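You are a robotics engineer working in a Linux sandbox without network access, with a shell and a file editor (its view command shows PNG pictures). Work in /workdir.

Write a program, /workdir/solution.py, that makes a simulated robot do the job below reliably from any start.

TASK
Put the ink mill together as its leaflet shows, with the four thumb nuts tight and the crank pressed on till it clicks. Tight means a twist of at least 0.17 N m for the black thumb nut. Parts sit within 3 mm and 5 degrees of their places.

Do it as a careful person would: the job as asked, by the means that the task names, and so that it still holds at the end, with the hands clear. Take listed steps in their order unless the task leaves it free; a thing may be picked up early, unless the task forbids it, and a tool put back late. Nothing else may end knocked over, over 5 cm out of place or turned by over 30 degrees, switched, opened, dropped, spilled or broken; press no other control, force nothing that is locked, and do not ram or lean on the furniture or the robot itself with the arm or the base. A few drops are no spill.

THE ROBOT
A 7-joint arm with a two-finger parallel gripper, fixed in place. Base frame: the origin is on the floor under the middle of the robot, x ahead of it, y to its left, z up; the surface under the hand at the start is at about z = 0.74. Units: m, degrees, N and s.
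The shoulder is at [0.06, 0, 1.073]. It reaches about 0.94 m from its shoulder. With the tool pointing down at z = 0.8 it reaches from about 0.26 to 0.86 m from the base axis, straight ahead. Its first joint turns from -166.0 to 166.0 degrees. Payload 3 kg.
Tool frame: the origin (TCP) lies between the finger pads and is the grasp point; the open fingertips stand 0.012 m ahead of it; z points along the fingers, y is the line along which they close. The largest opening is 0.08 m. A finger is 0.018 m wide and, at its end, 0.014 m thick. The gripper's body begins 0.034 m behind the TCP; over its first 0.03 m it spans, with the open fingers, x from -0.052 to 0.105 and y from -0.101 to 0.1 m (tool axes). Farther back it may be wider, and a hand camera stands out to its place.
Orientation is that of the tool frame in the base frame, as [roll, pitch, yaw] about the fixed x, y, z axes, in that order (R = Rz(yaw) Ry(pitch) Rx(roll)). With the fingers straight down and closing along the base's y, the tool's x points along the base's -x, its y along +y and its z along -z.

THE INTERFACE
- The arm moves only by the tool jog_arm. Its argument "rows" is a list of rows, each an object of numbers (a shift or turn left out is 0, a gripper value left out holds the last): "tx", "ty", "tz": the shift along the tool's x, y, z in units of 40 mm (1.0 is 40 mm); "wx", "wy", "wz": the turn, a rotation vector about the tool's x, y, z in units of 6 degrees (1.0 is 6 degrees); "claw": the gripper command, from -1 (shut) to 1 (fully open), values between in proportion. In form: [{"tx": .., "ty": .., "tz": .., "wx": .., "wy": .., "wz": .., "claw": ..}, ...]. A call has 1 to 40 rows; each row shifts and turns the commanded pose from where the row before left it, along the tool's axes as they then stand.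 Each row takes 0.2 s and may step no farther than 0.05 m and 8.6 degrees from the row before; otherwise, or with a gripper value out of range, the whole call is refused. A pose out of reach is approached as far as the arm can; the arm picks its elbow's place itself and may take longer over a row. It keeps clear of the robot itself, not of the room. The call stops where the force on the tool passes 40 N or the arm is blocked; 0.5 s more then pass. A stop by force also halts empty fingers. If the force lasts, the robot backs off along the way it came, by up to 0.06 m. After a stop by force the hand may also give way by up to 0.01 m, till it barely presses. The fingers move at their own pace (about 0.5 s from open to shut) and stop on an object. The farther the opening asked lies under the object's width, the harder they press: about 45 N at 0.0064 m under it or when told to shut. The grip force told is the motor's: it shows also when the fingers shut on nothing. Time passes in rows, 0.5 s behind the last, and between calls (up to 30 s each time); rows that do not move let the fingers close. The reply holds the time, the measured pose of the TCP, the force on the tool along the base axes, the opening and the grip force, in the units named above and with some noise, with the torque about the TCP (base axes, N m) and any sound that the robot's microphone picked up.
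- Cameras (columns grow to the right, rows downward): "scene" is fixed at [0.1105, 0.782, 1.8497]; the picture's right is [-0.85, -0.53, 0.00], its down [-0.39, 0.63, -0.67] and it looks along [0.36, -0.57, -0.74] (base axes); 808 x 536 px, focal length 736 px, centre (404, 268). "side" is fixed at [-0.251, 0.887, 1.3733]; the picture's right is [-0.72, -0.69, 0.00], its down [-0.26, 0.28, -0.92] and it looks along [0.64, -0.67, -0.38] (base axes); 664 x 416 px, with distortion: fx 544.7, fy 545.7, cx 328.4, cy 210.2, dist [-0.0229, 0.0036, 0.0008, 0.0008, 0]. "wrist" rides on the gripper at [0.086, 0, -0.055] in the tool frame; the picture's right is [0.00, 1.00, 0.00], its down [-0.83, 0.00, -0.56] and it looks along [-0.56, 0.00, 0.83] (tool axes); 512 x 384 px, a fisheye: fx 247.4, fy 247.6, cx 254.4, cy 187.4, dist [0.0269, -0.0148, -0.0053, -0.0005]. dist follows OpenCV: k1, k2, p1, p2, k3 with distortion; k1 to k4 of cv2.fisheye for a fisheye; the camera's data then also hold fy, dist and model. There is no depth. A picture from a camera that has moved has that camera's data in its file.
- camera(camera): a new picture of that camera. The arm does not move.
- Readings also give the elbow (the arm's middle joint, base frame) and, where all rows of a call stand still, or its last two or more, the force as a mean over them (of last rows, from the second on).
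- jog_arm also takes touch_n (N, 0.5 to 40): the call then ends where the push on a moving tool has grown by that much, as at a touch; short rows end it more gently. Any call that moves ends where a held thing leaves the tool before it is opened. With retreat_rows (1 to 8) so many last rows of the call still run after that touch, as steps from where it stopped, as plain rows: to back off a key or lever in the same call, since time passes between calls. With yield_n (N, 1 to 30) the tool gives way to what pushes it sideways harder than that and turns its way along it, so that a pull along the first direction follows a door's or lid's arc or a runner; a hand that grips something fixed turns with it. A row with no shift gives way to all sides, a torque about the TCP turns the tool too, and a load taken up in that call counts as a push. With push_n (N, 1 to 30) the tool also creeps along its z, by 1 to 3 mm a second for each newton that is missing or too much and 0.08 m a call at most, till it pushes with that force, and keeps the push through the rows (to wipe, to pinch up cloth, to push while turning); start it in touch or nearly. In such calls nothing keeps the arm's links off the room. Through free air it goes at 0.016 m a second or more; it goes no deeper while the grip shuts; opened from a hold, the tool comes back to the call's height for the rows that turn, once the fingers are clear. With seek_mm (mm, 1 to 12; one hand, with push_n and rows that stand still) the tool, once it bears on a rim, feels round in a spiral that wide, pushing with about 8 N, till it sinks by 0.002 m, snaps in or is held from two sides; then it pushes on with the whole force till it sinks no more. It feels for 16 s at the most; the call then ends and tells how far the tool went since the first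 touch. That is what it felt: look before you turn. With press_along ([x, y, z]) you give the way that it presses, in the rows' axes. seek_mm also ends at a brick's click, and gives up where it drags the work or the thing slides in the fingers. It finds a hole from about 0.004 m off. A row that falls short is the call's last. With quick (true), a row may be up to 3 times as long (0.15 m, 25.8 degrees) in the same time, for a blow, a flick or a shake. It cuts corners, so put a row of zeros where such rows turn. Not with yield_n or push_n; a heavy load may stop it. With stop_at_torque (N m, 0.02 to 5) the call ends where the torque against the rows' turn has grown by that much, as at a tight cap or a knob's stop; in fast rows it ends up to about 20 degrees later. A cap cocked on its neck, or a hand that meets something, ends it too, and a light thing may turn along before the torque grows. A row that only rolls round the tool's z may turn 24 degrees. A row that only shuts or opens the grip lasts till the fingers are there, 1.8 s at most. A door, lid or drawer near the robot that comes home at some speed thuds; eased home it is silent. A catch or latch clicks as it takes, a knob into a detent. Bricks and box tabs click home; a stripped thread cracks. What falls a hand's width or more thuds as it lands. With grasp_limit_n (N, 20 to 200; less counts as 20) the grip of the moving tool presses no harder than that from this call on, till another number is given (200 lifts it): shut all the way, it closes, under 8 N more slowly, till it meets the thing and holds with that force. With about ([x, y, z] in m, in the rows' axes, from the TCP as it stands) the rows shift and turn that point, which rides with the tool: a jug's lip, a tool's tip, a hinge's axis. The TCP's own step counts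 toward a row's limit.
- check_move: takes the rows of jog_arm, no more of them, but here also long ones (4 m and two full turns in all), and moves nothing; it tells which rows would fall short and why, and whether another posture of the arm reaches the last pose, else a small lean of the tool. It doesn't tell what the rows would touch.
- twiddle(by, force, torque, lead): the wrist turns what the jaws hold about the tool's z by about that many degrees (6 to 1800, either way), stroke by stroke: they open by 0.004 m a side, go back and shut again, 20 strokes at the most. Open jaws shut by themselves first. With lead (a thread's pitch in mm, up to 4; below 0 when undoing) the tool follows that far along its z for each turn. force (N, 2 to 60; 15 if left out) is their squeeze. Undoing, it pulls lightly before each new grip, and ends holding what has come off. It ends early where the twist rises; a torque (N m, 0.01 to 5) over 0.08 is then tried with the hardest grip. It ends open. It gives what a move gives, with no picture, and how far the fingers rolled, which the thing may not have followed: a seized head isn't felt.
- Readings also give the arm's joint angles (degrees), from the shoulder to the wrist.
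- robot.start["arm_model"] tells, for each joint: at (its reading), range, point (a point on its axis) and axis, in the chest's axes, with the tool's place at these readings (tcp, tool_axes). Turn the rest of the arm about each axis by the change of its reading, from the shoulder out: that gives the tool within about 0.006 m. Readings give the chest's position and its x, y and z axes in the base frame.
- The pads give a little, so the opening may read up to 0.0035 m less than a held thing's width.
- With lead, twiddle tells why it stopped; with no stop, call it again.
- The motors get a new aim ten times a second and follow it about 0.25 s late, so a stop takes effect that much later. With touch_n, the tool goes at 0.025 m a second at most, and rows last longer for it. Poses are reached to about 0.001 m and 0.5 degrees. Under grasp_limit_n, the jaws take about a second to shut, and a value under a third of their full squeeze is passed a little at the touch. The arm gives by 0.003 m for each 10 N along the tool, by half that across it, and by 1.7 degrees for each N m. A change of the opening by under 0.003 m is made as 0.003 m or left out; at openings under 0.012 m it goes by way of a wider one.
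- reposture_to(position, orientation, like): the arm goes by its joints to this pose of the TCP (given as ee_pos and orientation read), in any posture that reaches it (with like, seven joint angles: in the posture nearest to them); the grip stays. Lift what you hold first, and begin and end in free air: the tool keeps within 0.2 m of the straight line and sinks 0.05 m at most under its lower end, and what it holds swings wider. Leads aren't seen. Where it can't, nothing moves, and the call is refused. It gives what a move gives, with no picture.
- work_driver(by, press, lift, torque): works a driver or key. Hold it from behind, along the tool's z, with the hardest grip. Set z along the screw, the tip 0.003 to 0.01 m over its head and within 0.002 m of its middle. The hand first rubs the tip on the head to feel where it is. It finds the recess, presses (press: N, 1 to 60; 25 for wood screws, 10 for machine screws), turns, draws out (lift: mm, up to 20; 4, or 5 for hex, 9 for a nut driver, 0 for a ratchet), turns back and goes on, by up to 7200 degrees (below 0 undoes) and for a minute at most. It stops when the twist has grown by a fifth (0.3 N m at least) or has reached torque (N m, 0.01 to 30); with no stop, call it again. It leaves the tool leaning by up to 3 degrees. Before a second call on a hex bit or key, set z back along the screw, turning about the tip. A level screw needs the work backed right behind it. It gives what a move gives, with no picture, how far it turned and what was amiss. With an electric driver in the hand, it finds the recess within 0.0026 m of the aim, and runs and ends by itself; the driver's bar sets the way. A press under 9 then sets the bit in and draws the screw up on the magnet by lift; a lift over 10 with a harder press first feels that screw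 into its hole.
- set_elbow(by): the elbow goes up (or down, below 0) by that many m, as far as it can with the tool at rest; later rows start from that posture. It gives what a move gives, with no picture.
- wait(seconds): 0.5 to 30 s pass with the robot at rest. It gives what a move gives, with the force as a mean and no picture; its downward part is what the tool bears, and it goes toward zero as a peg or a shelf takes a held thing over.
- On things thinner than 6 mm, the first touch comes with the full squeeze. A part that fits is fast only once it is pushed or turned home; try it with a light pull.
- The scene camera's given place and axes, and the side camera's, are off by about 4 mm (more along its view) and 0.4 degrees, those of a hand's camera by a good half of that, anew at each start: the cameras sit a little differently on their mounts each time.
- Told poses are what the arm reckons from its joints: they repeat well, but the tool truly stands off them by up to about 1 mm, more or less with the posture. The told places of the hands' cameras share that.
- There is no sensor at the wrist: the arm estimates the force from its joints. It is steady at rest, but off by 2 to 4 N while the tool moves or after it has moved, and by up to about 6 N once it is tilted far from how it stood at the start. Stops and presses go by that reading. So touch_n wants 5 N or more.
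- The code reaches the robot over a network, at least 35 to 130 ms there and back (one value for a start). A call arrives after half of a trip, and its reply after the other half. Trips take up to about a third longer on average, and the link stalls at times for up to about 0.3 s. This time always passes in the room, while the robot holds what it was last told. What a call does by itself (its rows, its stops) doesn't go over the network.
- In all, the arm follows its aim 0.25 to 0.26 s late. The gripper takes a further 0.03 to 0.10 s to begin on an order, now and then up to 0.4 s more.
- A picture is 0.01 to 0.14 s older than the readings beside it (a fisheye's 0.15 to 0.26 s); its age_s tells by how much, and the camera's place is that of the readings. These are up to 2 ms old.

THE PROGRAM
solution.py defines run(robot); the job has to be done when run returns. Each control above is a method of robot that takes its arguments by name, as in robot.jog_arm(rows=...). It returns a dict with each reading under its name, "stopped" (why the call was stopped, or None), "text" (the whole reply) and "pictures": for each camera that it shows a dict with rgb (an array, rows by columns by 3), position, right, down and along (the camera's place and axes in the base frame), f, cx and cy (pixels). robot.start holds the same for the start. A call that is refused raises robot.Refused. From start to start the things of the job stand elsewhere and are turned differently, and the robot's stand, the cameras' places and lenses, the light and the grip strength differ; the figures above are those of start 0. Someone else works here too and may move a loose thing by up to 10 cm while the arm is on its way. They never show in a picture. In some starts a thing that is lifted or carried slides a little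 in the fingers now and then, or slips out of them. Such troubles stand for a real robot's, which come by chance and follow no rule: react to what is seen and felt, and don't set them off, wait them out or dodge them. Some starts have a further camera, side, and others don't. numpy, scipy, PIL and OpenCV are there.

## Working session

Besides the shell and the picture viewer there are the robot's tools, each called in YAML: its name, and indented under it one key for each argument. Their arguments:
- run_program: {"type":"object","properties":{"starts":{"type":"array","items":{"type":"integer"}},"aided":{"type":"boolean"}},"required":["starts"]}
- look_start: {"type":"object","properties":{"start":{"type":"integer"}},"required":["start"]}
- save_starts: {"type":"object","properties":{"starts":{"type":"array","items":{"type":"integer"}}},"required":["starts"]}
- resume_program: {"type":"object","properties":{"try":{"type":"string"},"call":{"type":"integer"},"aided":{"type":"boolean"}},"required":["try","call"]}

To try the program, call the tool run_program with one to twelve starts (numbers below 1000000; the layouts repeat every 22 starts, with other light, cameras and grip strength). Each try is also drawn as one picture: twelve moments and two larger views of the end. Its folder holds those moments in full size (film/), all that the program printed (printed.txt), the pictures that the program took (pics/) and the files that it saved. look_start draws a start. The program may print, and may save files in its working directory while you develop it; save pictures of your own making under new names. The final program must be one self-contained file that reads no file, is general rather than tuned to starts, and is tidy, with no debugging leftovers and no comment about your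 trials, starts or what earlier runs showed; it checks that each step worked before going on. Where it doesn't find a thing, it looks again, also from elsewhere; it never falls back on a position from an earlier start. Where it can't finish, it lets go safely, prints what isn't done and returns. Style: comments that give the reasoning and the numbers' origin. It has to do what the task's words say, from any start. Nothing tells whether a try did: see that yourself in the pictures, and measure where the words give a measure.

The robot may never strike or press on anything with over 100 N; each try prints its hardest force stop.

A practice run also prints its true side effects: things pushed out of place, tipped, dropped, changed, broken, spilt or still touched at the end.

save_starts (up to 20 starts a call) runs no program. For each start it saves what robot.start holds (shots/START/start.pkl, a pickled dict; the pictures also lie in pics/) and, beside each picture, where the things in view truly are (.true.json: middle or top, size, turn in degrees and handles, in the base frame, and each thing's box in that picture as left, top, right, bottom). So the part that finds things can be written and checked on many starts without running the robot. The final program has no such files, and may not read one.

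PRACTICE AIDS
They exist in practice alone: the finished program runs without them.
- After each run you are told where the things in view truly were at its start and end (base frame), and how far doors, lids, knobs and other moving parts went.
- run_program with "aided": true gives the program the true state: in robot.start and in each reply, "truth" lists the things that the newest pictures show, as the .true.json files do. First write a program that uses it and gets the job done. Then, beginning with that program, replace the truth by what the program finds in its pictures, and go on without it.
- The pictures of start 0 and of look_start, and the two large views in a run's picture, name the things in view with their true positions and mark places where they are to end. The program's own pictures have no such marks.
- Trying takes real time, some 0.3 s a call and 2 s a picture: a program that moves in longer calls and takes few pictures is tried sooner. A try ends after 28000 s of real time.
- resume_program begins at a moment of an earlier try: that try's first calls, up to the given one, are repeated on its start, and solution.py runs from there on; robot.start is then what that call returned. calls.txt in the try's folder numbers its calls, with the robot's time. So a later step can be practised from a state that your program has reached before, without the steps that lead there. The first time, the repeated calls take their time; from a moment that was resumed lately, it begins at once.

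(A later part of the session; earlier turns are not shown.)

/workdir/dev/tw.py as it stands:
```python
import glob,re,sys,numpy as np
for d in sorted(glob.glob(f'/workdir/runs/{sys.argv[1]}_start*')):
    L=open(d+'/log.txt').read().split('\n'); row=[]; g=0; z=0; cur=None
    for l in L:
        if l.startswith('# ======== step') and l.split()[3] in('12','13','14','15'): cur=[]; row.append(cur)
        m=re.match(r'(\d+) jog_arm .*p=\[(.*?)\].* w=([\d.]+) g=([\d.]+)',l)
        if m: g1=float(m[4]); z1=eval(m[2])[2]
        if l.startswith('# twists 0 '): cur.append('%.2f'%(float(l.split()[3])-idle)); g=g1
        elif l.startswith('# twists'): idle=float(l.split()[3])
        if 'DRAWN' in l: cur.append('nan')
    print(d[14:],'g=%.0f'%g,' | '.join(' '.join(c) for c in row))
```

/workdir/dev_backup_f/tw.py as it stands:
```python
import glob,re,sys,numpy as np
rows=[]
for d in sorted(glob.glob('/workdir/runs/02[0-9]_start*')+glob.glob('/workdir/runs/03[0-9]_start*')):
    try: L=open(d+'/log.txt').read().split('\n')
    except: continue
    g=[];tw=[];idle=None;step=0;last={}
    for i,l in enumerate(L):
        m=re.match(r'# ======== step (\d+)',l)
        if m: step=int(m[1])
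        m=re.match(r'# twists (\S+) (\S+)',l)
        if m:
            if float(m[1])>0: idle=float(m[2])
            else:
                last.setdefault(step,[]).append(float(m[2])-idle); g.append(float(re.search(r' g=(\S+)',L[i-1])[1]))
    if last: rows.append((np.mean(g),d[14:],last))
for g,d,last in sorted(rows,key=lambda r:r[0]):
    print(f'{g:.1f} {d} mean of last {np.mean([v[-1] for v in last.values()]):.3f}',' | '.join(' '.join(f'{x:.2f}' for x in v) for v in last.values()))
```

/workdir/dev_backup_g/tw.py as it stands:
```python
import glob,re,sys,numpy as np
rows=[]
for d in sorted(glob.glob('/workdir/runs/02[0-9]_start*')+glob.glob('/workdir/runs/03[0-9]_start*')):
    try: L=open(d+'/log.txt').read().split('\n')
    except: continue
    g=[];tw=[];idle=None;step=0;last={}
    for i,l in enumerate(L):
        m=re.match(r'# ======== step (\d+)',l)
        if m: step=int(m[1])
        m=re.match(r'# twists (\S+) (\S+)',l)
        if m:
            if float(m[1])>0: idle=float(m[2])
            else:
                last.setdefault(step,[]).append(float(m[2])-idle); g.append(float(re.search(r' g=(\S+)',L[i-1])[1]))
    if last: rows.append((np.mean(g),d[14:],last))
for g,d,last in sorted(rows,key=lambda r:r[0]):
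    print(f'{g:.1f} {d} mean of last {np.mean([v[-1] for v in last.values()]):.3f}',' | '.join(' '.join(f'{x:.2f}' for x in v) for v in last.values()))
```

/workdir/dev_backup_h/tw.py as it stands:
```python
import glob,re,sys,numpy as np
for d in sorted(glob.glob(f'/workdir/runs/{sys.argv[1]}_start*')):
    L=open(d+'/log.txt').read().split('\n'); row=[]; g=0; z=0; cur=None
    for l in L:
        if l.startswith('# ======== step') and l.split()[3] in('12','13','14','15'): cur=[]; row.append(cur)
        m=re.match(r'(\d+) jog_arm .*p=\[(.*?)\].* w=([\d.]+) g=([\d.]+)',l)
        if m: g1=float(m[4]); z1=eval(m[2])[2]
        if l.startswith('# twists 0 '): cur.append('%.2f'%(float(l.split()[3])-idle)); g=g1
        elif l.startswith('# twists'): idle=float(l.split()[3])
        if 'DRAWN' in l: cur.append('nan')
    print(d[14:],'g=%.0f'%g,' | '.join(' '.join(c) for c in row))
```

run_program:
  starts: [137,138,139,140,141,142,143,144,145,146,147,148]

```text
start 137: the program ran to its end; ended at 1173 s after 708 calls; force stops 0; side effects: none; picture: runs/041_start137/film.png
truly, at the start (base frame, m): blue catch dish middle [0.542, -0.292, 0.748], turned -4.0 degrees; brass bearing block middle [0.565, -0.198, 0.751], turned -151.0 degrees; brass bearing block middle [0.597, 0.235, 0.751], turned 80.0 degrees; brass bearing block middle [0.504, -0.133, 0.751], turned -60.0 degrees; brass bearing block middle [0.578, 0.027, 0.751], turned 159.0 degrees; brass bearing block middle [0.702, 0.013, 0.751], turned 123.0 degrees; brass bearing block middle [0.57, 0.17, 0.751], turned -167.0 degrees; white roller middle [0.682, -0.331, 0.764], turned -178.0 degrees; white roller middle [0.806, -0.327, 0.764], turned -178.0 degrees; grey drive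 roller middle [0.741, -0.337, 0.764], turned 2.0 degrees; cap bar middle [0.77, -0.083, 0.751], turned 4.0 degrees; cap bar middle [0.633, 0.081, 0.751], turned 1.0 degrees; copper hopper middle [0.797, 0.133, 0.758], turned -94.0 degrees; red gear guard middle [0.715, -0.459, 0.777], turned -84.0 degrees; black thumb nut middle [0.683, 0.288, 0.748], turned -115.0 degrees; black thumb nut middle [0.487, -0.183, 0.748], turned 126.0 degrees
truly, at the end (base frame, m): blue catch dish middle [0.63, -0.12, 0.76], turned 90.0 degrees; brass bearing block middle [0.63, -0.066, 0.797], turned 90.0 degrees; brass bearing block middle [0.704, -0.174, 0.797], turned 90.0 degrees; brass bearing block middle [0.63, -0.174, 0.797], turned -90.0 degrees; brass bearing block middle [0.667, -0.174, 0.797], turned 90.0 degrees; brass bearing block middle [0.667, -0.066, 0.797], turned 90.0 degrees; brass bearing block middle [0.704, -0.066, 0.797], turned 90.0 degrees; white roller middle [0.705, -0.112, 0.802], turned 180.0 degrees; white roller middle [0.629, -0.113, 0.802], turned -180.0 degrees; grey drive roller middle [0.667, -0.12, 0.802], turned -180.0 degrees; cap bar middle [0.666, -0.066, 0.819], turned 90.0 degrees; cap bar middle [0.668, -0.173, 0.819], turned -90.0 degrees; copper hopper middle [0.686, -0.12, 0.839], turned -90.0 degrees; red gear guard middle [0.667, -0.042, 0.79], turned -90.0 degrees; black thumb nut middle [0.601, -0.066, 0.829], turned 62.0 degrees; black thumb nut middle [0.733, -0.066, 0.829], turned -58.0 degrees

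start 138: the program ran to its end; ended at 1323 s after 823 calls; force stops 0; side effects: none; picture: runs/041_start138/film.png
truly, at the start (base frame, m): blue catch dish middle [0.467, -0.242, 0.748], turned 144.0 degrees; brass bearing block middle [0.574, -0.229, 0.751], turned -32.0 degrees; brass bearing block middle [0.78, -0.02, 0.751], turned 103.0 degrees; brass bearing block middle [0.773, 0.083, 0.751], turned -141.0 degrees; brass bearing block middle [0.386, 0.091, 0.751], turned -41.0 degrees; brass bearing block middle [0.506, 0.133, 0.751], turned 136.0 degrees; brass bearing block middle [0.518, -0.108, 0.751], turned -67.0 degrees; white roller middle [0.644, -0.318, 0.764], turned -162.0 degrees; white roller middle [0.762, -0.28, 0.764], turned -162.0 degrees; grey drive roller middle [0.703, -0.307, 0.764], turned 18.0 degrees; cap bar middle [0.518, -0.016, 0.751], turned -60.0 degrees; cap bar middle [0.638, 0.139, 0.751], turned 0.0 degrees; copper hopper middle [0.715, 0.274, 0.758], turned 100.0 degrees; red gear guard middle [0.694, -0.454, 0.777], turned -110.0 degrees; black thumb nut middle [0.527, 0.309, 0.748], turned 17.0 degrees; black thumb nut middle [0.626, 0.35, 0.748], turned -41.0 degrees
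truly, at the end (base frame, m): blue catch dish middle [0.63, -0.12, 0.76], turned -90.0 degrees; brass bearing block middle [0.667, -0.066, 0.797], turned -90.0 degrees; brass bearing block middle [0.704, -0.066, 0.797], turned 90.0 degrees; brass bearing block middle [0.63, -0.066, 0.797], turned 90.0 degrees; brass bearing block middle [0.704, -0.174, 0.797], turned -90.0 degrees; brass bearing block middle [0.667, -0.174, 0.797], turned 90.0 degrees; brass bearing block middle [0.63, -0.174, 0.797], turned -90.0 degrees; white roller middle [0.705, -0.111, 0.802], turned -180.0 degrees; white roller middle [0.63, -0.112, 0.802], turned 180.0 degrees; grey drive roller middle [0.667, -0.119, 0.802], turned -180.0 degrees; cap bar middle [0.667, -0.173, 0.819], turned -90.0 degrees; cap bar middle [0.667, -0.066, 0.819], turned 90.0 degrees; copper hopper middle [0.686, -0.12, 0.839], turned 90.0 degrees; red gear guard middle [0.667, -0.042, 0.79], turned -90.0 degrees; black thumb nut middle [0.733, -0.174, 0.829], turned -82.0 degrees; black thumb nut middle [0.601, -0.066, 0.829], turned 163.0 degrees

start 139: the program ran to its end; ended at 1210 s after 733 calls; force stops 0; side effects: none; picture: runs/041_start139/film.png
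truly, at the start (base frame, m): blue catch dish middle [0.822, -0.019, 0.748], turned -61.0 degrees; brass bearing block middle [0.825, 0.375, 0.751], turned 106.0 degrees; brass bearing block middle [0.515, 0.468, 0.751], turned -44.0 degrees; brass bearing block middle [0.355, 0.491, 0.751], turned -106.0 degrees; brass bearing block middle [0.342, 0.596, 0.751], turned 48.0 degrees; brass bearing block middle [0.754, 0.455, 0.751], turned -43.0 degrees; brass bearing block middle [0.344, 0.422, 0.751], turned 138.0 degrees; white roller middle [0.773, 0.174, 0.764], turned -135.0 degrees; white roller middle [0.861, 0.261, 0.764], turned -135.0 degrees; grey drive roller middle [0.821, 0.21, 0.764], turned 44.0 degrees; cap bar middle [0.48, 0.409, 0.751], turned -155.0 degrees; cap bar middle [0.652, 0.515, 0.751], turned -100.0 degrees; copper hopper middle [0.518, 0.613, 0.758], turned -44.0 degrees; red gear guard middle [0.927, 0.096, 0.777], turned -70.0 degrees; black thumb nut middle [0.193, 0.525, 0.748], turned -3.0 degrees; black thumb nut middle [0.48, 0.551, 0.748], turned 144.0 degrees
truly, at the end (base frame, m): blue catch dish middle [0.636, 0.324, 0.76], turned 135.0 degrees; brass bearing block middle [0.598, 0.364, 0.797], turned -45.0 degrees; brass bearing block middle [0.7, 0.313, 0.797], turned 135.0 degrees; brass bearing block middle [0.675, 0.287, 0.797], turned -45.0 degrees; brass bearing block middle [0.65, 0.416, 0.797], turned -45.0 degrees; brass bearing block middle [0.625, 0.39, 0.797], turned -45.0 degrees; brass bearing block middle [0.727, 0.339, 0.797], turned -45.0 degrees; white roller middle [0.683, 0.384, 0.802], turned -135.0 degrees; white roller middle [0.631, 0.331, 0.802], turned -135.0 degrees; grey drive roller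 middle [0.662, 0.352, 0.802], turned -135.0 degrees; cap bar middle [0.7, 0.313, 0.819], turned -45.0 degrees; cap bar middle [0.625, 0.39, 0.819], turned 135.0 degrees; copper hopper middle [0.676, 0.364, 0.839], turned -46.0 degrees; red gear guard middle [0.608, 0.407, 0.789], turned -45.0 degrees; black thumb nut middle [0.654, 0.267, 0.829], turned -111.0 degrees; black thumb nut middle [0.747, 0.36, 0.829], turned 94.0 degrees

start 140: the program ran to its end; ended at 1176 s after 715 calls; force stops 0; side effects: none; picture: runs/041_start140/film.png
truly, at the start (base frame, m): blue catch dish middle [0.461, -0.481, 0.748], turned 0.0 degrees; brass bearing block middle [0.533, -0.285, 0.751], turned -18.0 degrees; brass bearing block middle [0.671, 0.161, 0.751], turned 152.0 degrees; brass bearing block middle [0.483, -0.006, 0.751], turned 1.0 degrees; brass bearing block middle [0.798, -0.202, 0.751], turned 71.0 degrees; brass bearing block middle [0.69, 0.057, 0.751], turned 139.0 degrees; brass bearing block middle [0.43, 0.004, 0.751], turned -156.0 degrees; white roller middle [0.645, -0.446, 0.764], turned -150.0 degrees; white roller middle [0.752, -0.384, 0.764], turned -150.0 degrees; grey drive roller middle [0.7, -0.423, 0.764], turned 29.0 degrees; cap bar middle [0.563, -0.139, 0.751], turned -19.0 degrees; cap bar middle [0.727, -0.005, 0.751], turned 0.0 degrees; copper hopper middle [0.774, -0.039, 0.758], turned -90.0 degrees; red gear guard middle [0.705, -0.59, 0.777], turned -108.0 degrees; black thumb nut middle [0.409, -0.281, 0.748], turned -97.0 degrees; black thumb nut middle [0.573, 0.022, 0.748], turned -111.0 degrees
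truly, at the end (base frame, m): blue catch dish middle [0.63, -0.22, 0.76], turned 89.0 degrees; brass bearing block middle [0.704, -0.165, 0.797], turned 90.0 degrees; brass bearing block middle [0.63, -0.273, 0.797], turned 90.0 degrees; brass bearing block middle [0.667, -0.274, 0.797], turned -90.0 degrees; brass bearing block middle [0.63, -0.166, 0.797], turned 90.0 degrees; brass bearing block middle [0.667, -0.165, 0.797], turned 90.0 degrees; brass bearing block middle [0.704, -0.273, 0.797], turned 90.0 degrees; white roller middle [0.631, -0.212, 0.802], turned -180.0 degrees; white roller middle [0.704, -0.211, 0.802], turned -180.0 degrees; grey drive roller middle [0.667, -0.219, 0.802], turned -180.0 degrees; cap bar middle [0.667, -0.165, 0.819], turned -90.0 degrees; cap bar middle [0.667, -0.274, 0.819], turned 90.0 degrees; copper hopper middle [0.686, -0.22, 0.839], turned -90.0 degrees; red gear guard middle [0.667, -0.142, 0.79], turned -90.0 degrees; black thumb nut middle [0.733, -0.274, 0.829], turned 99.0 degrees; black thumb nut middle [0.601, -0.166, 0.829], turned 120.0 degrees

start 141: the program ran to its end; ended at 1245 s after 738 calls; force stops 0; side effects: none; picture: runs/041_start141/film.png
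truly, at the start (base frame, m): blue catch dish middle [0.476, -0.098, 0.748], turned -36.0 degrees; brass bearing block middle [0.544, 0.024, 0.751], turned -90.0 degrees; brass bearing block middle [0.591, 0.287, 0.751], turned 28.0 degrees; brass bearing block middle [0.707, 0.133, 0.751], turned -165.0 degrees; brass bearing block middle [0.515, 0.222, 0.751], turned -120.0 degrees; brass bearing block middle [0.721, 0.377, 0.751], turned 72.0 degrees; brass bearing block middle [0.796, 0.195, 0.751], turned 167.0 degrees; white roller middle [0.602, -0.227, 0.764], turned 168.0 degrees; white roller middle [0.723, -0.254, 0.764], turned 168.0 degrees; grey drive roller middle [0.658, -0.248, 0.764], turned -13.0 degrees; cap bar middle [0.343, 0.085, 0.751], turned -61.0 degrees; cap bar middle [0.639, 0.209, 0.751], turned -10.0 degrees; copper hopper middle [0.84, 0.307, 0.758], turned 102.0 degrees; red gear guard middle [0.744, -0.389, 0.777], turned -64.0 degrees; black thumb nut middle [0.519, 0.065, 0.748], turned 160.0 degrees; black thumb nut middle [0.495, 0.266, 0.748], turned -79.0 degrees
truly, at the end (base frame, m): blue catch dish middle [0.631, -0.02, 0.76], turned -89.0 degrees; brass bearing block middle [0.704, 0.035, 0.797], turned 90.0 degrees; brass bearing block middle [0.63, -0.074, 0.797], turned -90.0 degrees; brass bearing block middle [0.704, -0.074, 0.797], turned -90.0 degrees; brass bearing block middle [0.667, -0.074, 0.797], turned 90.0 degrees; brass bearing block middle [0.667, 0.035, 0.797], turned -90.0 degrees; brass bearing block middle [0.63, 0.035, 0.797], turned -90.0 degrees; white roller middle [0.63, -0.013, 0.802], turned -180.0 degrees; white roller middle [0.704, -0.011, 0.802], turned -180.0 degrees; grey drive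 roller middle [0.667, -0.019, 0.802], turned -180.0 degrees; cap bar middle [0.667, 0.035, 0.819], turned -90.0 degrees; cap bar middle [0.668, -0.074, 0.819], turned 90.0 degrees; copper hopper middle [0.686, -0.02, 0.839], turned -90.0 degrees; red gear guard middle [0.667, 0.059, 0.79], turned -90.0 degrees; black thumb nut middle [0.601, 0.034, 0.829], turned -179.0 degrees; black thumb nut middle [0.733, -0.074, 0.829], turned 56.0 degrees

start 142: the program ran to its end; ended at 1914 s after 1040 calls; force stops 0; side effects: none; picture: runs/041_start142/film.png
truly, at the start (base frame, m): blue catch dish middle [0.381, 0.287, 0.748], turned -178.0 degrees; brass bearing block middle [0.517, 0.361, 0.751], turned 105.0 degrees; brass bearing block middle [0.31, 0.836, 0.751], turned -62.0 degrees; brass bearing block middle [0.264, 0.553, 0.751], turned -25.0 degrees; brass bearing block middle [0.32, 0.495, 0.751], turned 125.0 degrees; brass bearing block middle [0.292, 0.372, 0.751], turned -58.0 degrees; brass bearing block middle [0.162, 0.711, 0.751], turned -58.0 degrees; white roller middle [0.62, 0.391, 0.764], turned -124.0 degrees; white roller middle [0.691, 0.493, 0.764], turned -124.0 degrees; grey drive roller middle [0.66, 0.435, 0.764], turned 55.0 degrees; cap bar middle [0.294, 0.642, 0.751], turned -46.0 degrees; cap bar middle [0.12, 0.802, 0.751], turned 150.0 degrees; copper hopper middle [0.489, 0.697, 0.758], turned -44.0 degrees; red gear guard middle [0.83, 0.411, 0.777], turned -24.0 degrees; black thumb nut middle [0.18, 0.647, 0.748], turned 26.0 degrees; black thumb nut middle [0.348, 0.744, 0.748], turned -131.0 degrees
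truly, at the end (base frame, m): blue catch dish middle [0.46, 0.502, 0.76], turned 134.0 degrees; brass bearing block middle [0.447, 0.566, 0.797], turned 135.0 degrees; brass bearing block middle [0.421, 0.54, 0.797], turned -45.0 degrees; brass bearing block middle [0.524, 0.49, 0.797], turned -45.0 degrees; brass bearing block middle [0.473, 0.593, 0.797], turned -45.0 degrees; brass bearing block middle [0.498, 0.463, 0.797], turned -45.0 degrees; brass bearing block middle [0.55, 0.516, 0.797], turned 135.0 degrees; white roller middle [0.506, 0.56, 0.802], turned -134.0 degrees; white roller middle [0.455, 0.506, 0.802], turned -135.0 degrees; grey drive roller middle [0.486, 0.529, 0.802], turned -135.0 degrees; cap bar middle [0.523, 0.49, 0.819], turned -45.0 degrees; cap bar middle [0.447, 0.566, 0.819], turned 135.0 degrees; copper hopper middle [0.499, 0.541, 0.839], turned -45.0 degrees; red gear guard middle [0.431, 0.584, 0.79], turned -45.0 degrees; black thumb nut middle [0.477, 0.443, 0.829], turned -145.0 degrees; black thumb nut middle [0.401, 0.52, 0.829], turned 12.0 degrees
Stopped (crank: none is to be seen). Not fitted: crank

start 143: the program ran to its end; ended at 1324 s after 844 calls; force stops 1, the hardest at 40 N; side effects: none; picture: runs/041_start143/film.png
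truly, at the start (base frame, m): blue catch dish middle [0.48, -0.565, 0.748], turned -145.0 degrees; brass bearing block middle [0.578, -0.318, 0.751], turned 104.0 degrees; brass bearing block middle [0.586, 0.021, 0.751], turned 94.0 degrees; brass bearing block middle [0.639, 0.148, 0.751], turned 69.0 degrees; brass bearing block middle [0.709, 0.164, 0.751], turned 130.0 degrees; brass bearing block middle [0.804, -0.228, 0.751], turned 132.0 degrees; brass bearing block middle [0.482, -0.014, 0.751], turned 178.0 degrees; white roller middle [0.641, -0.432, 0.764], turned -178.0 degrees; white roller middle [0.765, -0.429, 0.764], turned -178.0 degrees; grey drive roller middle [0.7, -0.438, 0.764], turned 1.0 degrees; cap bar middle [0.409, 0.124, 0.751], turned 55.0 degrees; cap bar middle [0.835, 0.11, 0.751], turned 178.0 degrees; copper hopper middle [0.778, -0.089, 0.758], turned -72.0 degrees; red gear guard middle [0.748, -0.564, 0.777], turned -86.0 degrees; black thumb nut middle [0.651, -0.017, 0.748], turned 168.0 degrees; black thumb nut middle [0.704, 0.063, 0.748], turned -70.0 degrees
truly, at the end (base frame, m): blue catch dish middle [0.63, -0.22, 0.76], turned -90.0 degrees; brass bearing block middle [0.667, -0.166, 0.797], turned 90.0 degrees; brass bearing block middle [0.704, -0.166, 0.797], turned -90.0 degrees; brass bearing block middle [0.704, -0.274, 0.797], turned -90.0 degrees; brass bearing block middle [0.63, -0.274, 0.797], turned 90.0 degrees; brass bearing block middle [0.63, -0.166, 0.797], turned 90.0 degrees; brass bearing block middle [0.667, -0.274, 0.797], turned 90.0 degrees; white roller middle [0.705, -0.211, 0.802], turned -180.0 degrees; white roller middle [0.63, -0.212, 0.802], turned -180.0 degrees; grey drive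 roller middle [0.667, -0.219, 0.802], turned -180.0 degrees; cap bar middle [0.668, -0.273, 0.819], turned 90.0 degrees; cap bar middle [0.667, -0.166, 0.819], turned -90.0 degrees; copper hopper middle [0.686, -0.22, 0.839], turned -90.0 degrees; red gear guard middle [0.667, -0.142, 0.79], turned -90.0 degrees; black thumb nut middle [0.601, -0.274, 0.829], turned -17.0 degrees; black thumb nut middle [0.733, -0.166, 0.829], turned -148.0 degrees

start 144: the program ran to its end; ended at 1505 s after 893 calls; force stops 0; side effects: none; picture: runs/041_start144/film.png
truly, at the start (base frame, m): blue catch dish middle [0.851, -0.298, 0.748], turned -120.0 degrees; brass bearing block middle [0.638, -0.022, 0.751], turned -80.0 degrees; brass bearing block middle [0.428, 0.364, 0.751], turned 128.0 degrees; brass bearing block middle [0.465, 0.235, 0.751], turned -59.0 degrees; brass bearing block middle [0.829, -0.085, 0.751], turned -147.0 degrees; brass bearing block middle [0.586, 0.32, 0.751], turned -85.0 degrees; brass bearing block middle [0.651, 0.217, 0.751], turned 10.0 degrees; white roller middle [0.634, -0.128, 0.764], turned 172.0 degrees; white roller middle [0.756, -0.145, 0.764], turned 172.0 degrees; grey drive roller middle [0.691, -0.144, 0.764], turned -9.0 degrees; cap bar middle [0.494, 0.131, 0.751], turned -94.0 degrees; cap bar middle [0.642, 0.48, 0.751], turned -55.0 degrees; copper hopper middle [0.709, 0.284, 0.758], turned -86.0 degrees; red gear guard middle [0.618, -0.299, 0.777], turned -95.0 degrees; black thumb nut middle [0.408, 0.185, 0.748], turned 89.0 degrees; black thumb nut middle [0.736, 0.399, 0.748], turned 69.0 degrees
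truly, at the end (base frame, m): blue catch dish middle [0.63, 0.081, 0.76], turned 91.0 degrees; brass bearing block middle [0.667, 0.135, 0.797], turned -90.0 degrees; brass bearing block middle [0.63, 0.135, 0.797], turned -90.0 degrees; brass bearing block middle [0.704, 0.026, 0.797], turned 90.0 degrees; brass bearing block middle [0.704, 0.135, 0.797], turned -90.0 degrees; brass bearing block middle [0.667, 0.027, 0.797], turned -90.0 degrees; brass bearing block middle [0.63, 0.026, 0.797], turned -90.0 degrees; white roller middle [0.63, 0.087, 0.802], turned -180.0 degrees; white roller middle [0.704, 0.089, 0.802], turned -180.0 degrees; grey drive roller middle [0.667, 0.081, 0.802], turned -180.0 degrees; cap bar middle [0.667, 0.134, 0.819], turned 90.0 degrees; cap bar middle [0.668, 0.027, 0.819], turned -90.0 degrees; copper hopper middle [0.686, 0.081, 0.839], turned -90.0 degrees; red gear guard middle [0.667, 0.159, 0.79], turned -90.0 degrees; black thumb nut middle [0.601, 0.026, 0.829], turned 54.0 degrees; black thumb nut middle [0.601, 0.134, 0.829], turned 10.0 degrees

start 145: the program ran to its end; ended at 1260 s after 742 calls; force stops 0; side effects: none; picture: runs/041_start145/film.png
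truly, at the start (base frame, m): blue catch dish middle [0.546, -0.34, 0.748], turned 140.0 degrees; brass bearing block middle [0.506, -0.231, 0.751], turned -7.0 degrees; brass bearing block middle [0.705, 0.161, 0.751], turned 39.0 degrees; brass bearing block middle [0.589, 0.021, 0.751], turned -141.0 degrees; brass bearing block middle [0.575, 0.255, 0.751], turned -35.0 degrees; brass bearing block middle [0.416, 0.233, 0.751], turned -173.0 degrees; brass bearing block middle [0.793, -0.173, 0.751], turned 116.0 degrees; white roller middle [0.668, -0.333, 0.764], turned -167.0 degrees; white roller middle [0.789, -0.305, 0.764], turned -167.0 degrees; grey drive roller middle [0.727, -0.327, 0.764], turned 12.0 degrees; cap bar middle [0.661, 0.065, 0.751], turned -179.0 degrees; cap bar middle [0.457, 0.084, 0.751], turned -99.0 degrees; copper hopper middle [0.783, 0.094, 0.758], turned -86.0 degrees; red gear guard middle [0.797, -0.485, 0.777], turned -123.0 degrees; black thumb nut middle [0.799, -0.074, 0.748], turned -94.0 degrees; black thumb nut middle [0.473, -0.021, 0.748], turned 142.0 degrees
truly, at the end (base frame, m): blue catch dish middle [0.63, -0.12, 0.76], turned -90.0 degrees; brass bearing block middle [0.704, -0.174, 0.797], turned -90.0 degrees; brass bearing block middle [0.667, -0.174, 0.797], turned 90.0 degrees; brass bearing block middle [0.704, -0.066, 0.797], turned -90.0 degrees; brass bearing block middle [0.667, -0.066, 0.797], turned -90.0 degrees; brass bearing block middle [0.63, -0.174, 0.797], turned 90.0 degrees; brass bearing block middle [0.63, -0.066, 0.797], turned 90.0 degrees; white roller middle [0.704, -0.111, 0.802], turned -180.0 degrees; white roller middle [0.631, -0.113, 0.802], turned 180.0 degrees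; grey drive roller middle [0.667, -0.119, 0.802], turned 180.0 degrees; cap bar middle [0.668, -0.066, 0.819], turned -90.0 degrees; cap bar middle [0.668, -0.174, 0.819], turned 90.0 degrees; copper hopper middle [0.686, -0.121, 0.839], turned -90.0 degrees; red gear guard middle [0.667, -0.042, 0.79], turned -90.0 degrees; black thumb nut middle [0.601, -0.066, 0.829], turned 169.0 degrees; black thumb nut middle [0.733, -0.174, 0.829], turned -165.0 degrees

start 146: the program ran to its end; ended at 1415 s after 789 calls; force stops 0; side effects: none; picture: runs/041_start146/film.png
truly, at the start (base frame, m): blue catch dish middle [0.472, 0.242, 0.748], turned 87.0 degrees; brass bearing block middle [0.393, 0.321, 0.751], turned 164.0 degrees; brass bearing block middle [0.283, 0.675, 0.751], turned 95.0 degrees; brass bearing block middle [0.234, 0.352, 0.751], turned -178.0 degrees; brass bearing block middle [0.258, 0.451, 0.751], turned -4.0 degrees; brass bearing block middle [0.462, 0.763, 0.751], turned 119.0 degrees; brass bearing block middle [0.491, 0.598, 0.751], turned 34.0 degrees; white roller middle [0.69, 0.314, 0.764], turned -145.0 degrees; white roller middle [0.793, 0.384, 0.764], turned -145.0 degrees; grey drive roller middle [0.743, 0.341, 0.764], turned 34.0 degrees; cap bar middle [0.393, 0.608, 0.751], turned 53.0 degrees; cap bar middle [0.418, 0.451, 0.751], turned 36.0 degrees; copper hopper middle [0.39, 0.793, 0.758], turned 58.0 degrees; red gear guard middle [0.762, 0.14, 0.777], turned -34.0 degrees; black thumb nut middle [0.454, 0.516, 0.748], turned -103.0 degrees; black thumb nut middle [0.247, 0.578, 0.748], turned -128.0 degrees
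truly, at the end (base frame, m): blue catch dish middle [0.53, 0.432, 0.76], turned 135.0 degrees; brass bearing block middle [0.621, 0.445, 0.797], turned 135.0 degrees; brass bearing block middle [0.518, 0.496, 0.797], turned -45.0 degrees; brass bearing block middle [0.569, 0.393, 0.797], turned 135.0 degrees; brass bearing block middle [0.594, 0.419, 0.797], turned -45.0 degrees; brass bearing block middle [0.492, 0.469, 0.797], turned 135.0 degrees; brass bearing block middle [0.545, 0.522, 0.797], turned 135.0 degrees; white roller middle [0.578, 0.489, 0.802], turned -135.0 degrees; white roller middle [0.525, 0.436, 0.802], turned -135.0 degrees; grey drive roller middle [0.556, 0.458, 0.802], turned -135.0 degrees; cap bar middle [0.595, 0.419, 0.819], turned 135.0 degrees; cap bar middle [0.519, 0.495, 0.819], turned 135.0 degrees; copper hopper middle [0.57, 0.47, 0.839], turned 135.0 degrees; red gear guard middle [0.501, 0.512, 0.789], turned -45.0 degrees; black thumb nut middle [0.472, 0.449, 0.829], turned 179.0 degrees; black thumb nut middle [0.548, 0.373, 0.829], turned 61.0 degrees

start 147: the program ran to its end; ended at 1315 s after 775 calls; force stops 0; side effects: none; picture: runs/041_start147/film.png
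truly, at the start (base frame, m): blue catch dish middle [0.583, 0.109, 0.748], turned 170.0 degrees; brass bearing block middle [0.595, 0.231, 0.751], turned 36.0 degrees; brass bearing block middle [0.492, 0.245, 0.751], turned 84.0 degrees; brass bearing block middle [0.288, 0.533, 0.751], turned 61.0 degrees; brass bearing block middle [0.572, 0.274, 0.751], turned -1.0 degrees; brass bearing block middle [0.435, 0.525, 0.751], turned 3.0 degrees; brass bearing block middle [0.719, 0.458, 0.751], turned 99.0 degrees; white roller middle [0.704, 0.265, 0.764], turned -125.0 degrees; white roller middle [0.776, 0.365, 0.764], turned -125.0 degrees; grey drive roller middle [0.745, 0.308, 0.764], turned 54.0 degrees; cap bar middle [0.383, 0.502, 0.751], turned 40.0 degrees; cap bar middle [0.469, 0.582, 0.751], turned 59.0 degrees; copper hopper middle [0.506, 0.701, 0.758], turned -48.0 degrees; red gear guard middle [0.927, 0.24, 0.777], turned -14.0 degrees; black thumb nut middle [0.283, 0.68, 0.748], turned -39.0 degrees; black thumb nut middle [0.22, 0.474, 0.748], turned -127.0 degrees
truly, at the end (base frame, m): blue catch dish middle [0.565, 0.395, 0.76], turned -45.0 degrees; brass bearing block middle [0.579, 0.486, 0.797], turned 135.0 degrees; brass bearing block middle [0.63, 0.384, 0.797], turned -45.0 degrees; brass bearing block middle [0.656, 0.41, 0.797], turned -45.0 degrees; brass bearing block middle [0.527, 0.434, 0.797], turned 135.0 degrees; brass bearing block middle [0.604, 0.358, 0.797], turned -45.0 degrees; brass bearing block middle [0.553, 0.46, 0.797], turned 135.0 degrees; white roller middle [0.561, 0.4, 0.802], turned -135.0 degrees; white roller middle [0.612, 0.454, 0.802], turned -135.0 degrees; grey drive roller middle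 [0.591, 0.422, 0.802], turned -135.0 degrees; cap bar middle [0.553, 0.46, 0.819], turned -45.0 degrees; cap bar middle [0.631, 0.384, 0.819], turned 135.0 degrees; copper hopper middle [0.605, 0.435, 0.839], turned -45.0 degrees; red gear guard middle [0.537, 0.478, 0.79], turned -45.0 degrees; black thumb nut middle [0.677, 0.431, 0.829], turned 85.0 degrees; black thumb nut middle [0.583, 0.337, 0.829], turned 150.0 degrees

start 148: the program ran to its end; ended at 1345 s after 870 calls; force stops 0; side effects: none; picture: runs/041_start148/film.png
truly, at the start (base frame, m): blue catch dish middle [0.047, -0.54, 0.748], turned 174.0 degrees; brass bearing block middle [0.404, -0.688, 0.751], turned -93.0 degrees; brass bearing block middle [0.391, -0.399, 0.751], turned -147.0 degrees; brass bearing block middle [0.701, -0.231, 0.751], turned 134.0 degrees; brass bearing block middle [0.38, -0.247, 0.751], turned -18.0 degrees; brass bearing block middle [0.586, -0.299, 0.751], turned 175.0 degrees; brass bearing block middle [0.556, -0.338, 0.751], turned 72.0 degrees; white roller middle [0.208, -0.665, 0.764], turned 141.0 degrees; white roller middle [0.303, -0.744, 0.764], turned 141.0 degrees; grey drive roller middle [0.248, -0.709, 0.764], turned -40.0 degrees; cap bar middle [0.272, -0.401, 0.751], turned -3.0 degrees; cap bar middle [0.565, -0.396, 0.751], turned -50.0 degrees; copper hopper middle [0.705, -0.463, 0.758], turned -101.0 degrees; red gear guard middle [0.147, -0.838, 0.777], turned -138.0 degrees; black thumb nut middle [0.436, -0.214, 0.748], turned 22.0 degrees; black thumb nut middle [0.483, -0.128, 0.748], turned 139.0 degrees
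truly, at the end (base frame, m): blue catch dish middle [0.361, -0.53, 0.76], turned 45.0 degrees; brass bearing block middle [0.399, -0.492, 0.797], turned -135.0 degrees; brass bearing block middle [0.322, -0.569, 0.797], turned -135.0 degrees; brass bearing block middle [0.452, -0.545, 0.797], turned 45.0 degrees; brass bearing block middle [0.349, -0.595, 0.797], turned 45.0 degrees; brass bearing block middle [0.375, -0.621, 0.797], turned -135.0 degrees; brass bearing block middle [0.425, -0.518, 0.797], turned 45.0 degrees; white roller middle [0.419, -0.577, 0.802], turned 135.0 degrees; white roller middle [0.366, -0.525, 0.802], turned 135.0 degrees; grey drive roller middle [0.387, -0.556, 0.802], turned 135.0 degrees; cap bar middle [0.348, -0.595, 0.819], turned 45.0 degrees; cap bar middle [0.425, -0.518, 0.819], turned -135.0 degrees; copper hopper middle [0.4, -0.569, 0.839], turned 45.0 degrees; red gear guard middle [0.442, -0.501, 0.79], turned -135.0 degrees; black thumb nut middle [0.472, -0.565, 0.829], turned -102.0 degrees; black thumb nut middle [0.395, -0.641, 0.829], turned -100.0 degrees
```

```bash
cd /workdir/dev && grep -h "MISS\|TROUBLE\|passed its limit" /workdir/runs/041_*/log.txt | sed 's/.*passed its limit/limit/' | cut -c1-60 | sort | uniq -c; grep -c snap /workdir/runs/041*/log.txt | tr '\n' ' ' | sed 's,/workdir/runs/041_start,,g;s,/log.txt,,g'; echo; python tw.py 041 | cut -c1-150; awk '/======== step/{c=$4} c==18' /workdir/runs/041_start142/log.txt | grep -v "camera\|^# picture\|elbow" | sed 's/ e=.*q=\[[^]]*\]//; s/ M=\[[^]]*\]//; s/jog_arm//' | cut -c1-200 | head -70
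```

```text
      3 # MISS it isn't where it was
      5 # MISS it slipped out of the fingers
      2 # TROUBLE it doesn't go in
      3 # TROUBLE it isn't where it was
      5 # TROUBLE it slipped out of the fingers
      3 # TROUBLE none is to be seen
      4 # TROUBLE the fingers don't get hold of it
      1 limit at 40 N (the readings are from after the stop); the co
137:1 138:1 139:1 140:1 141:1 142:1 143:1 144:1 145:1 146:1 147:1 148:1 
041_start137 g=34 0.25 | 0.32 | 0.20 | 0.19
041_start138 g=36 0.24 | 0.31 | 0.11 0.19 | 0.07 0.19
041_start139 g=31 0.24 | 0.23 | 0.25 | 0.25
041_start140 g=45 0.35 | 0.33 | 0.31 | 0.28
041_start141 g=40 0.37 | 0.28 | 0.26 | 0.22
041_start142 g=34 0.17 0.21 | 0.19 | 0.26 | 0.24
041_start143 g=34 0.26 | 0.01 0.20 | 0.23 | 0.17 0.22
041_start144 g=31 0.21 | 0.23 | 0.25 | 0.22
041_start145 g=30 0.24 | 0.19 | 0.19 | 0.19
041_start146 g=36 0.19 | 0.25 | 0.25 | 0.22
041_start147 g=36 0.23 | 0.21 | 0.18 | 0.18
041_start148 g=35 0.19 | -0.07 0.18 | 0.16 0.15 0.22 | 0.20
# ======== step 18 call 797 cpu 110
798  ((rows 31)) t=1358.8 p=[0.5765, 0.2543, 0.8081] F=[0.5, 0.6, 1.4] w=0.0317 g=0.1 
# close look crank 0.773 [0.0 1.3 0.3 | -0.9 0.0 -0.0]
# take 0.307 True 0.0178 0.032 [0.575 26.2 0.754 0 -0 166] skew 7.78e-16 [-17 0 7.5]
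800  ((rows 2)) t=1360.2 p=[0.5765, 0.2543, 0.7987] F=[-0.1, -0.1, 1.5] w=0.0317 g=0.1 
801  ((rows 9) (touch_n 6)) t=1362.6 p=[0.5769, 0.2539, 0.7536] F=[0.9, 0.4, 1.8] w=0.0317 g=0.1 
802  ((rows 1)) t=1363.6 p=[0.5765, 0.2544, 0.7537] F=[1.1, 0.2, 1.7] w=0.0173 g=33.6 mean force: [1.02, 0.22, 1.82]
# gripped 0.0173 [0.3 -0.5 0.3 | 0.2 0.4 0.3]
803  ((rows 5)) t=1365.2 p=[0.5771, 0.2542, 0.7939] F=[0.9, 0.3, 1.7] w=0.0173 g=34.2 
# or slid 0.639 0.794 [0.7 -0.1 -2.4 | -1.8 2.0 1.1] SLID
# in hand 0.0173 0.794 [0.7 -0.1 -2.4 | -1.8 2.0 1.1]
805  ((rows 17)) t=1370.8 p=[0.5671, 0.4445, 0.8057] F=[1.2, 0.1, 1.7] w=0.0173 g=34.1 
# or slid 0.773 0.771 [0.4 0.2 -0.2 | 0.0 0.2 0.1] 
# in hand 0.0173 0.773 [0.3 0.1 -0.1 | -0.0 0.0 0.0]
# frame 0.769 [0.2 -0.1 0.2 | 0.0 0.0 -0.1]
807  ((rows 4) (touch_n 6)) t=1374.4 p=[0.5571, 0.4566, 0.8067] F=[0.0, -0.6, 2.2] w=0.0173 g=33.6 
808  ((rows 2)) t=1375.4 p=[0.5568, 0.4557, 0.8067] F=[0.0, 0.2, 2.0] w=0.0173 g=33.9 
809  ((rows 2)) t=1376.4 p=[0.5572, 0.4565, 0.8064] F=[-0.1, 0.1, 1.8] w=0.0173 g=33.7 
810  ((rows 2)) t=1377.4 p=[0.5572, 0.4565, 0.8065] F=[-0.1, 0.2, 1.9] w=0.0173 g=34.3 
811  ((rows 2)) t=1378.4 p=[0.5564, 0.4557, 0.8069] F=[0.1, 0.1, 1.4] w=0.0173 g=33.9 
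812  ((rows 7) (touch_n 6)) t=1380.5 p=[0.5442, 0.4693, 0.8067] F=[3.7, -2.0, 0.2] w=0.0173 g=34.3 heard: snap
# felt -0.74 [-0.7 -0.5 -0.2 | 0.1 0.4 0.3] [3.7 -2 0.2]
813  ((rows 1)) t=1381.5 p=[0.5424, 0.4703, 0.8066] F=[0.8, -0.5, 1.9] w=0.0242 g=0.1 mean force: [1.93, -1.25, 1.47]
814  ((rows 6)) t=1383.3 p=[0.5426, 0.4678, 0.8513] F=[-1.2, 0.4, 1.4] w=0.0242 g=0.0 
815 wait ((seconds 5)) t=1388.9 p=[0.5426, 0.4679, 0.8512] F=[-1.3, 0.4, 1.4] w=0.0242 g=0.1 mean force: [-1.26, 0.41, 1.34]
# frame 0.431 [-0.0 -0.1 1.2 | 0.1 0.0 0.1]
# seated 0.45 -1.46 (0.529 1) [-1.8 1.5 -0.5 | 1.3 90.1 -1.7] 
817  ((rows 6)) t=1391.4 p=[0.5698, 0.4427, 0.8588] F=[-0.2, -0.1, 2.1] w=0.0799 g=0.1 
819  ((rows 12)) t=1394.7 p=[0.5361, 0.4342, 0.8583] F=[0.5, -0.8, 1.8] w=0.0799 g=0.0 
# frame 0.675 [0.2 0.0 0.0 | 0.0 0.0 0.0]
# frame 0.554 [-0.0 -0.6 0.4 | 0.0 0.0 -0.0]
# seated 0.445 -0.983 (0.499 1) [-0.8 1.0 -0.7 | 0.9 60.0 -1.4] 
821  ((rows 12)) t=1398.7 p=[0.5448, 0.4698, 0.8622] F=[-0.3, 0.1, 0.7] w=0.024 g=0.1 
# take 0 True 0.0178 0.0238 [0.674 44.1 0.807 1.44 -1.97 91.2] skew 4.01e-15 [-16.5 -0.0959 6.28]
822  ((rows 2)) t=1399.7 p=[0.5434, 0.4686, 0.8512] F=[0.3, -0.4, 2.1] w=0.024 g=0.0 
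823  ((rows 9) (touch_n 6)) t=1402.1 p=[0.5448, 0.4698, 0.8071] F=[0.2, 0.6, 2.3] w=0.024 g=0.0 
824  ((rows 1)) t=1403.1 p=[0.5447, 0.4697, 0.8071] F=[-0.1, 0.2, 2.3] w=0.017 g=33.8 mean force: [-0.02, 0.46, 2.27]
# gripped 0.017 [0.1 -0.6 -0.4 | 0.4 0.2 -0.0]
825  ((rows 5) (touch_n 8)) t=1404.7 p=[0.5465, 0.4684, 0.8071] F=[-3.6, 3.4, 1.6] w=0.017 g=34.2 
826  ((rows 3)) t=1405.9 p=[0.5464, 0.4684, 0.8071] F=[-0.6, 1.1, 1.5] w=0.017 g=33.6 
# pulled True
827  ((rows 7)) t=1407.9 p=[0.5632, 0.4515, 0.8071] F=[0.5, 1.2, 0.9] w=0.0 g=26.6 stopped in row 7: the held thing left the tool; the commanded pose is now the measured one
# TROUBLE it doesn't go in
828  ((rows 14) (touch_n 12)) t=1425.3 p=[0.4498, 0.2975, 0.8204] F=[0.8, -0.7, 2.4] w=0.0 g=26.2 
# MISS it slipped out of the fingers
829  ((rows 19)) t=1429.7 p=[0.4499, 0.2977, 0.9498] F=[1.0, -1.5, 2.0] w=0.0799 g=0.0 
# found crank 0.66 [-0.0195 -0.0676 0.00659] 0
831  ((rows 10)) t=1433.1 p=[0.484, 0.4297, 0.8456] F=[0.4, -0.4, 2.2] w=0.0799 g=0.1 
833  ((rows 23)) t=1438.5 p=[0.5715, 0.442, 0.8051] F=[-0.3, -0.7, 2.1] w=0.0799 g=0.0 
# identify ((0 0) (0.0387 0))
# studied crank 0.0387 0 [1 1.49e-11 -1.8e-11]
835  ((rows 19)) t=1443.8 p=[0.4708, 0.5144, 0.9499] F=[0.1, 0.3, 1.9] w=0.0799 g=0.0 
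837  ((rows 10)) t=1446.5 p=[0.2798, 0.7064, 0.9502] F=[1.3, 0.2, 0.9] w=0.0799 g=0.1 
839  ((rows 9)) t=1449.0 p=[0.1031, 0.5283, 0.9498] F=[0.4, 0.2, 1.7] w=0.0799 g=0.0 
841  ((rows 10)) t=1451.8 p=[0.2938, 0.3372, 0.9498] F=[-0.6, 1.4, 1.4] w=0.0799 g=0.0 
843  ((rows 10)) t=1454.5 p=[0.4845, 0.1466, 0.9505] F=[0.5, 0.6, 1.5] w=0.0799 g=0.1 
845  ((rows 10)) t=1457.2 p=[0.6612, 0.323, 0.9508] F=[-0.5, 0.0, 2.3] w=0.0799 g=0.0 
# found crank 0.296 [0.0444 -0.0978 0.0072] 29.5
# found crank 0.252 [-0.147 0.474 0.00548] 0
# found crank 0.242 [-0.037 -0.0747 0.00658] 0
# found crank 0.238 [-0.0751 0.582 0.00546] 0
# found crank 0.216 [0.108 0.496 0.00573] 0
847  ((rows 14)) t=1469.1 p=[0.4839, 0.5271, 0.9495] F=[0.5, -0.8, 1.6] w=0.0799 g=0.1 
849  ((rows 15)) t=1472.8 p=[0.4857, 0.5279, 0.9502] F=[0.5, 0.4, 2.5] w=0.0799 g=0.1 
851  ((rows 13)) t=1476.2 p=[0.4838, 0.5285, 0.9504] F=[0.3, -0.8, 1.5] w=0.0799 g=0.0 
853  ((rows 15)) t=1479.9 p=[0.4855, 0.5282, 0.9496] F=[-0.3, 1.4, 1.4] w=0.0799 g=0.0 
# found crank 0.374 [-0.036 -0.0666 0.0238] 2.75
855  ((rows 30)) t=1494.8 p=[0.5075, 0.4308, 0.8622] F=[1.1, -0.4, 2.4] w=0.0799 g=0.1 
857  ((rows 13)) t=1498.3 p=[0.543, 0.4205, 0.8227] F=[-0.3, -0.8, 1.9] w=0.0799 g=0.0 
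# identify ((0.283 2.75) (0.0469 2.75) (0.242 2.95))
```

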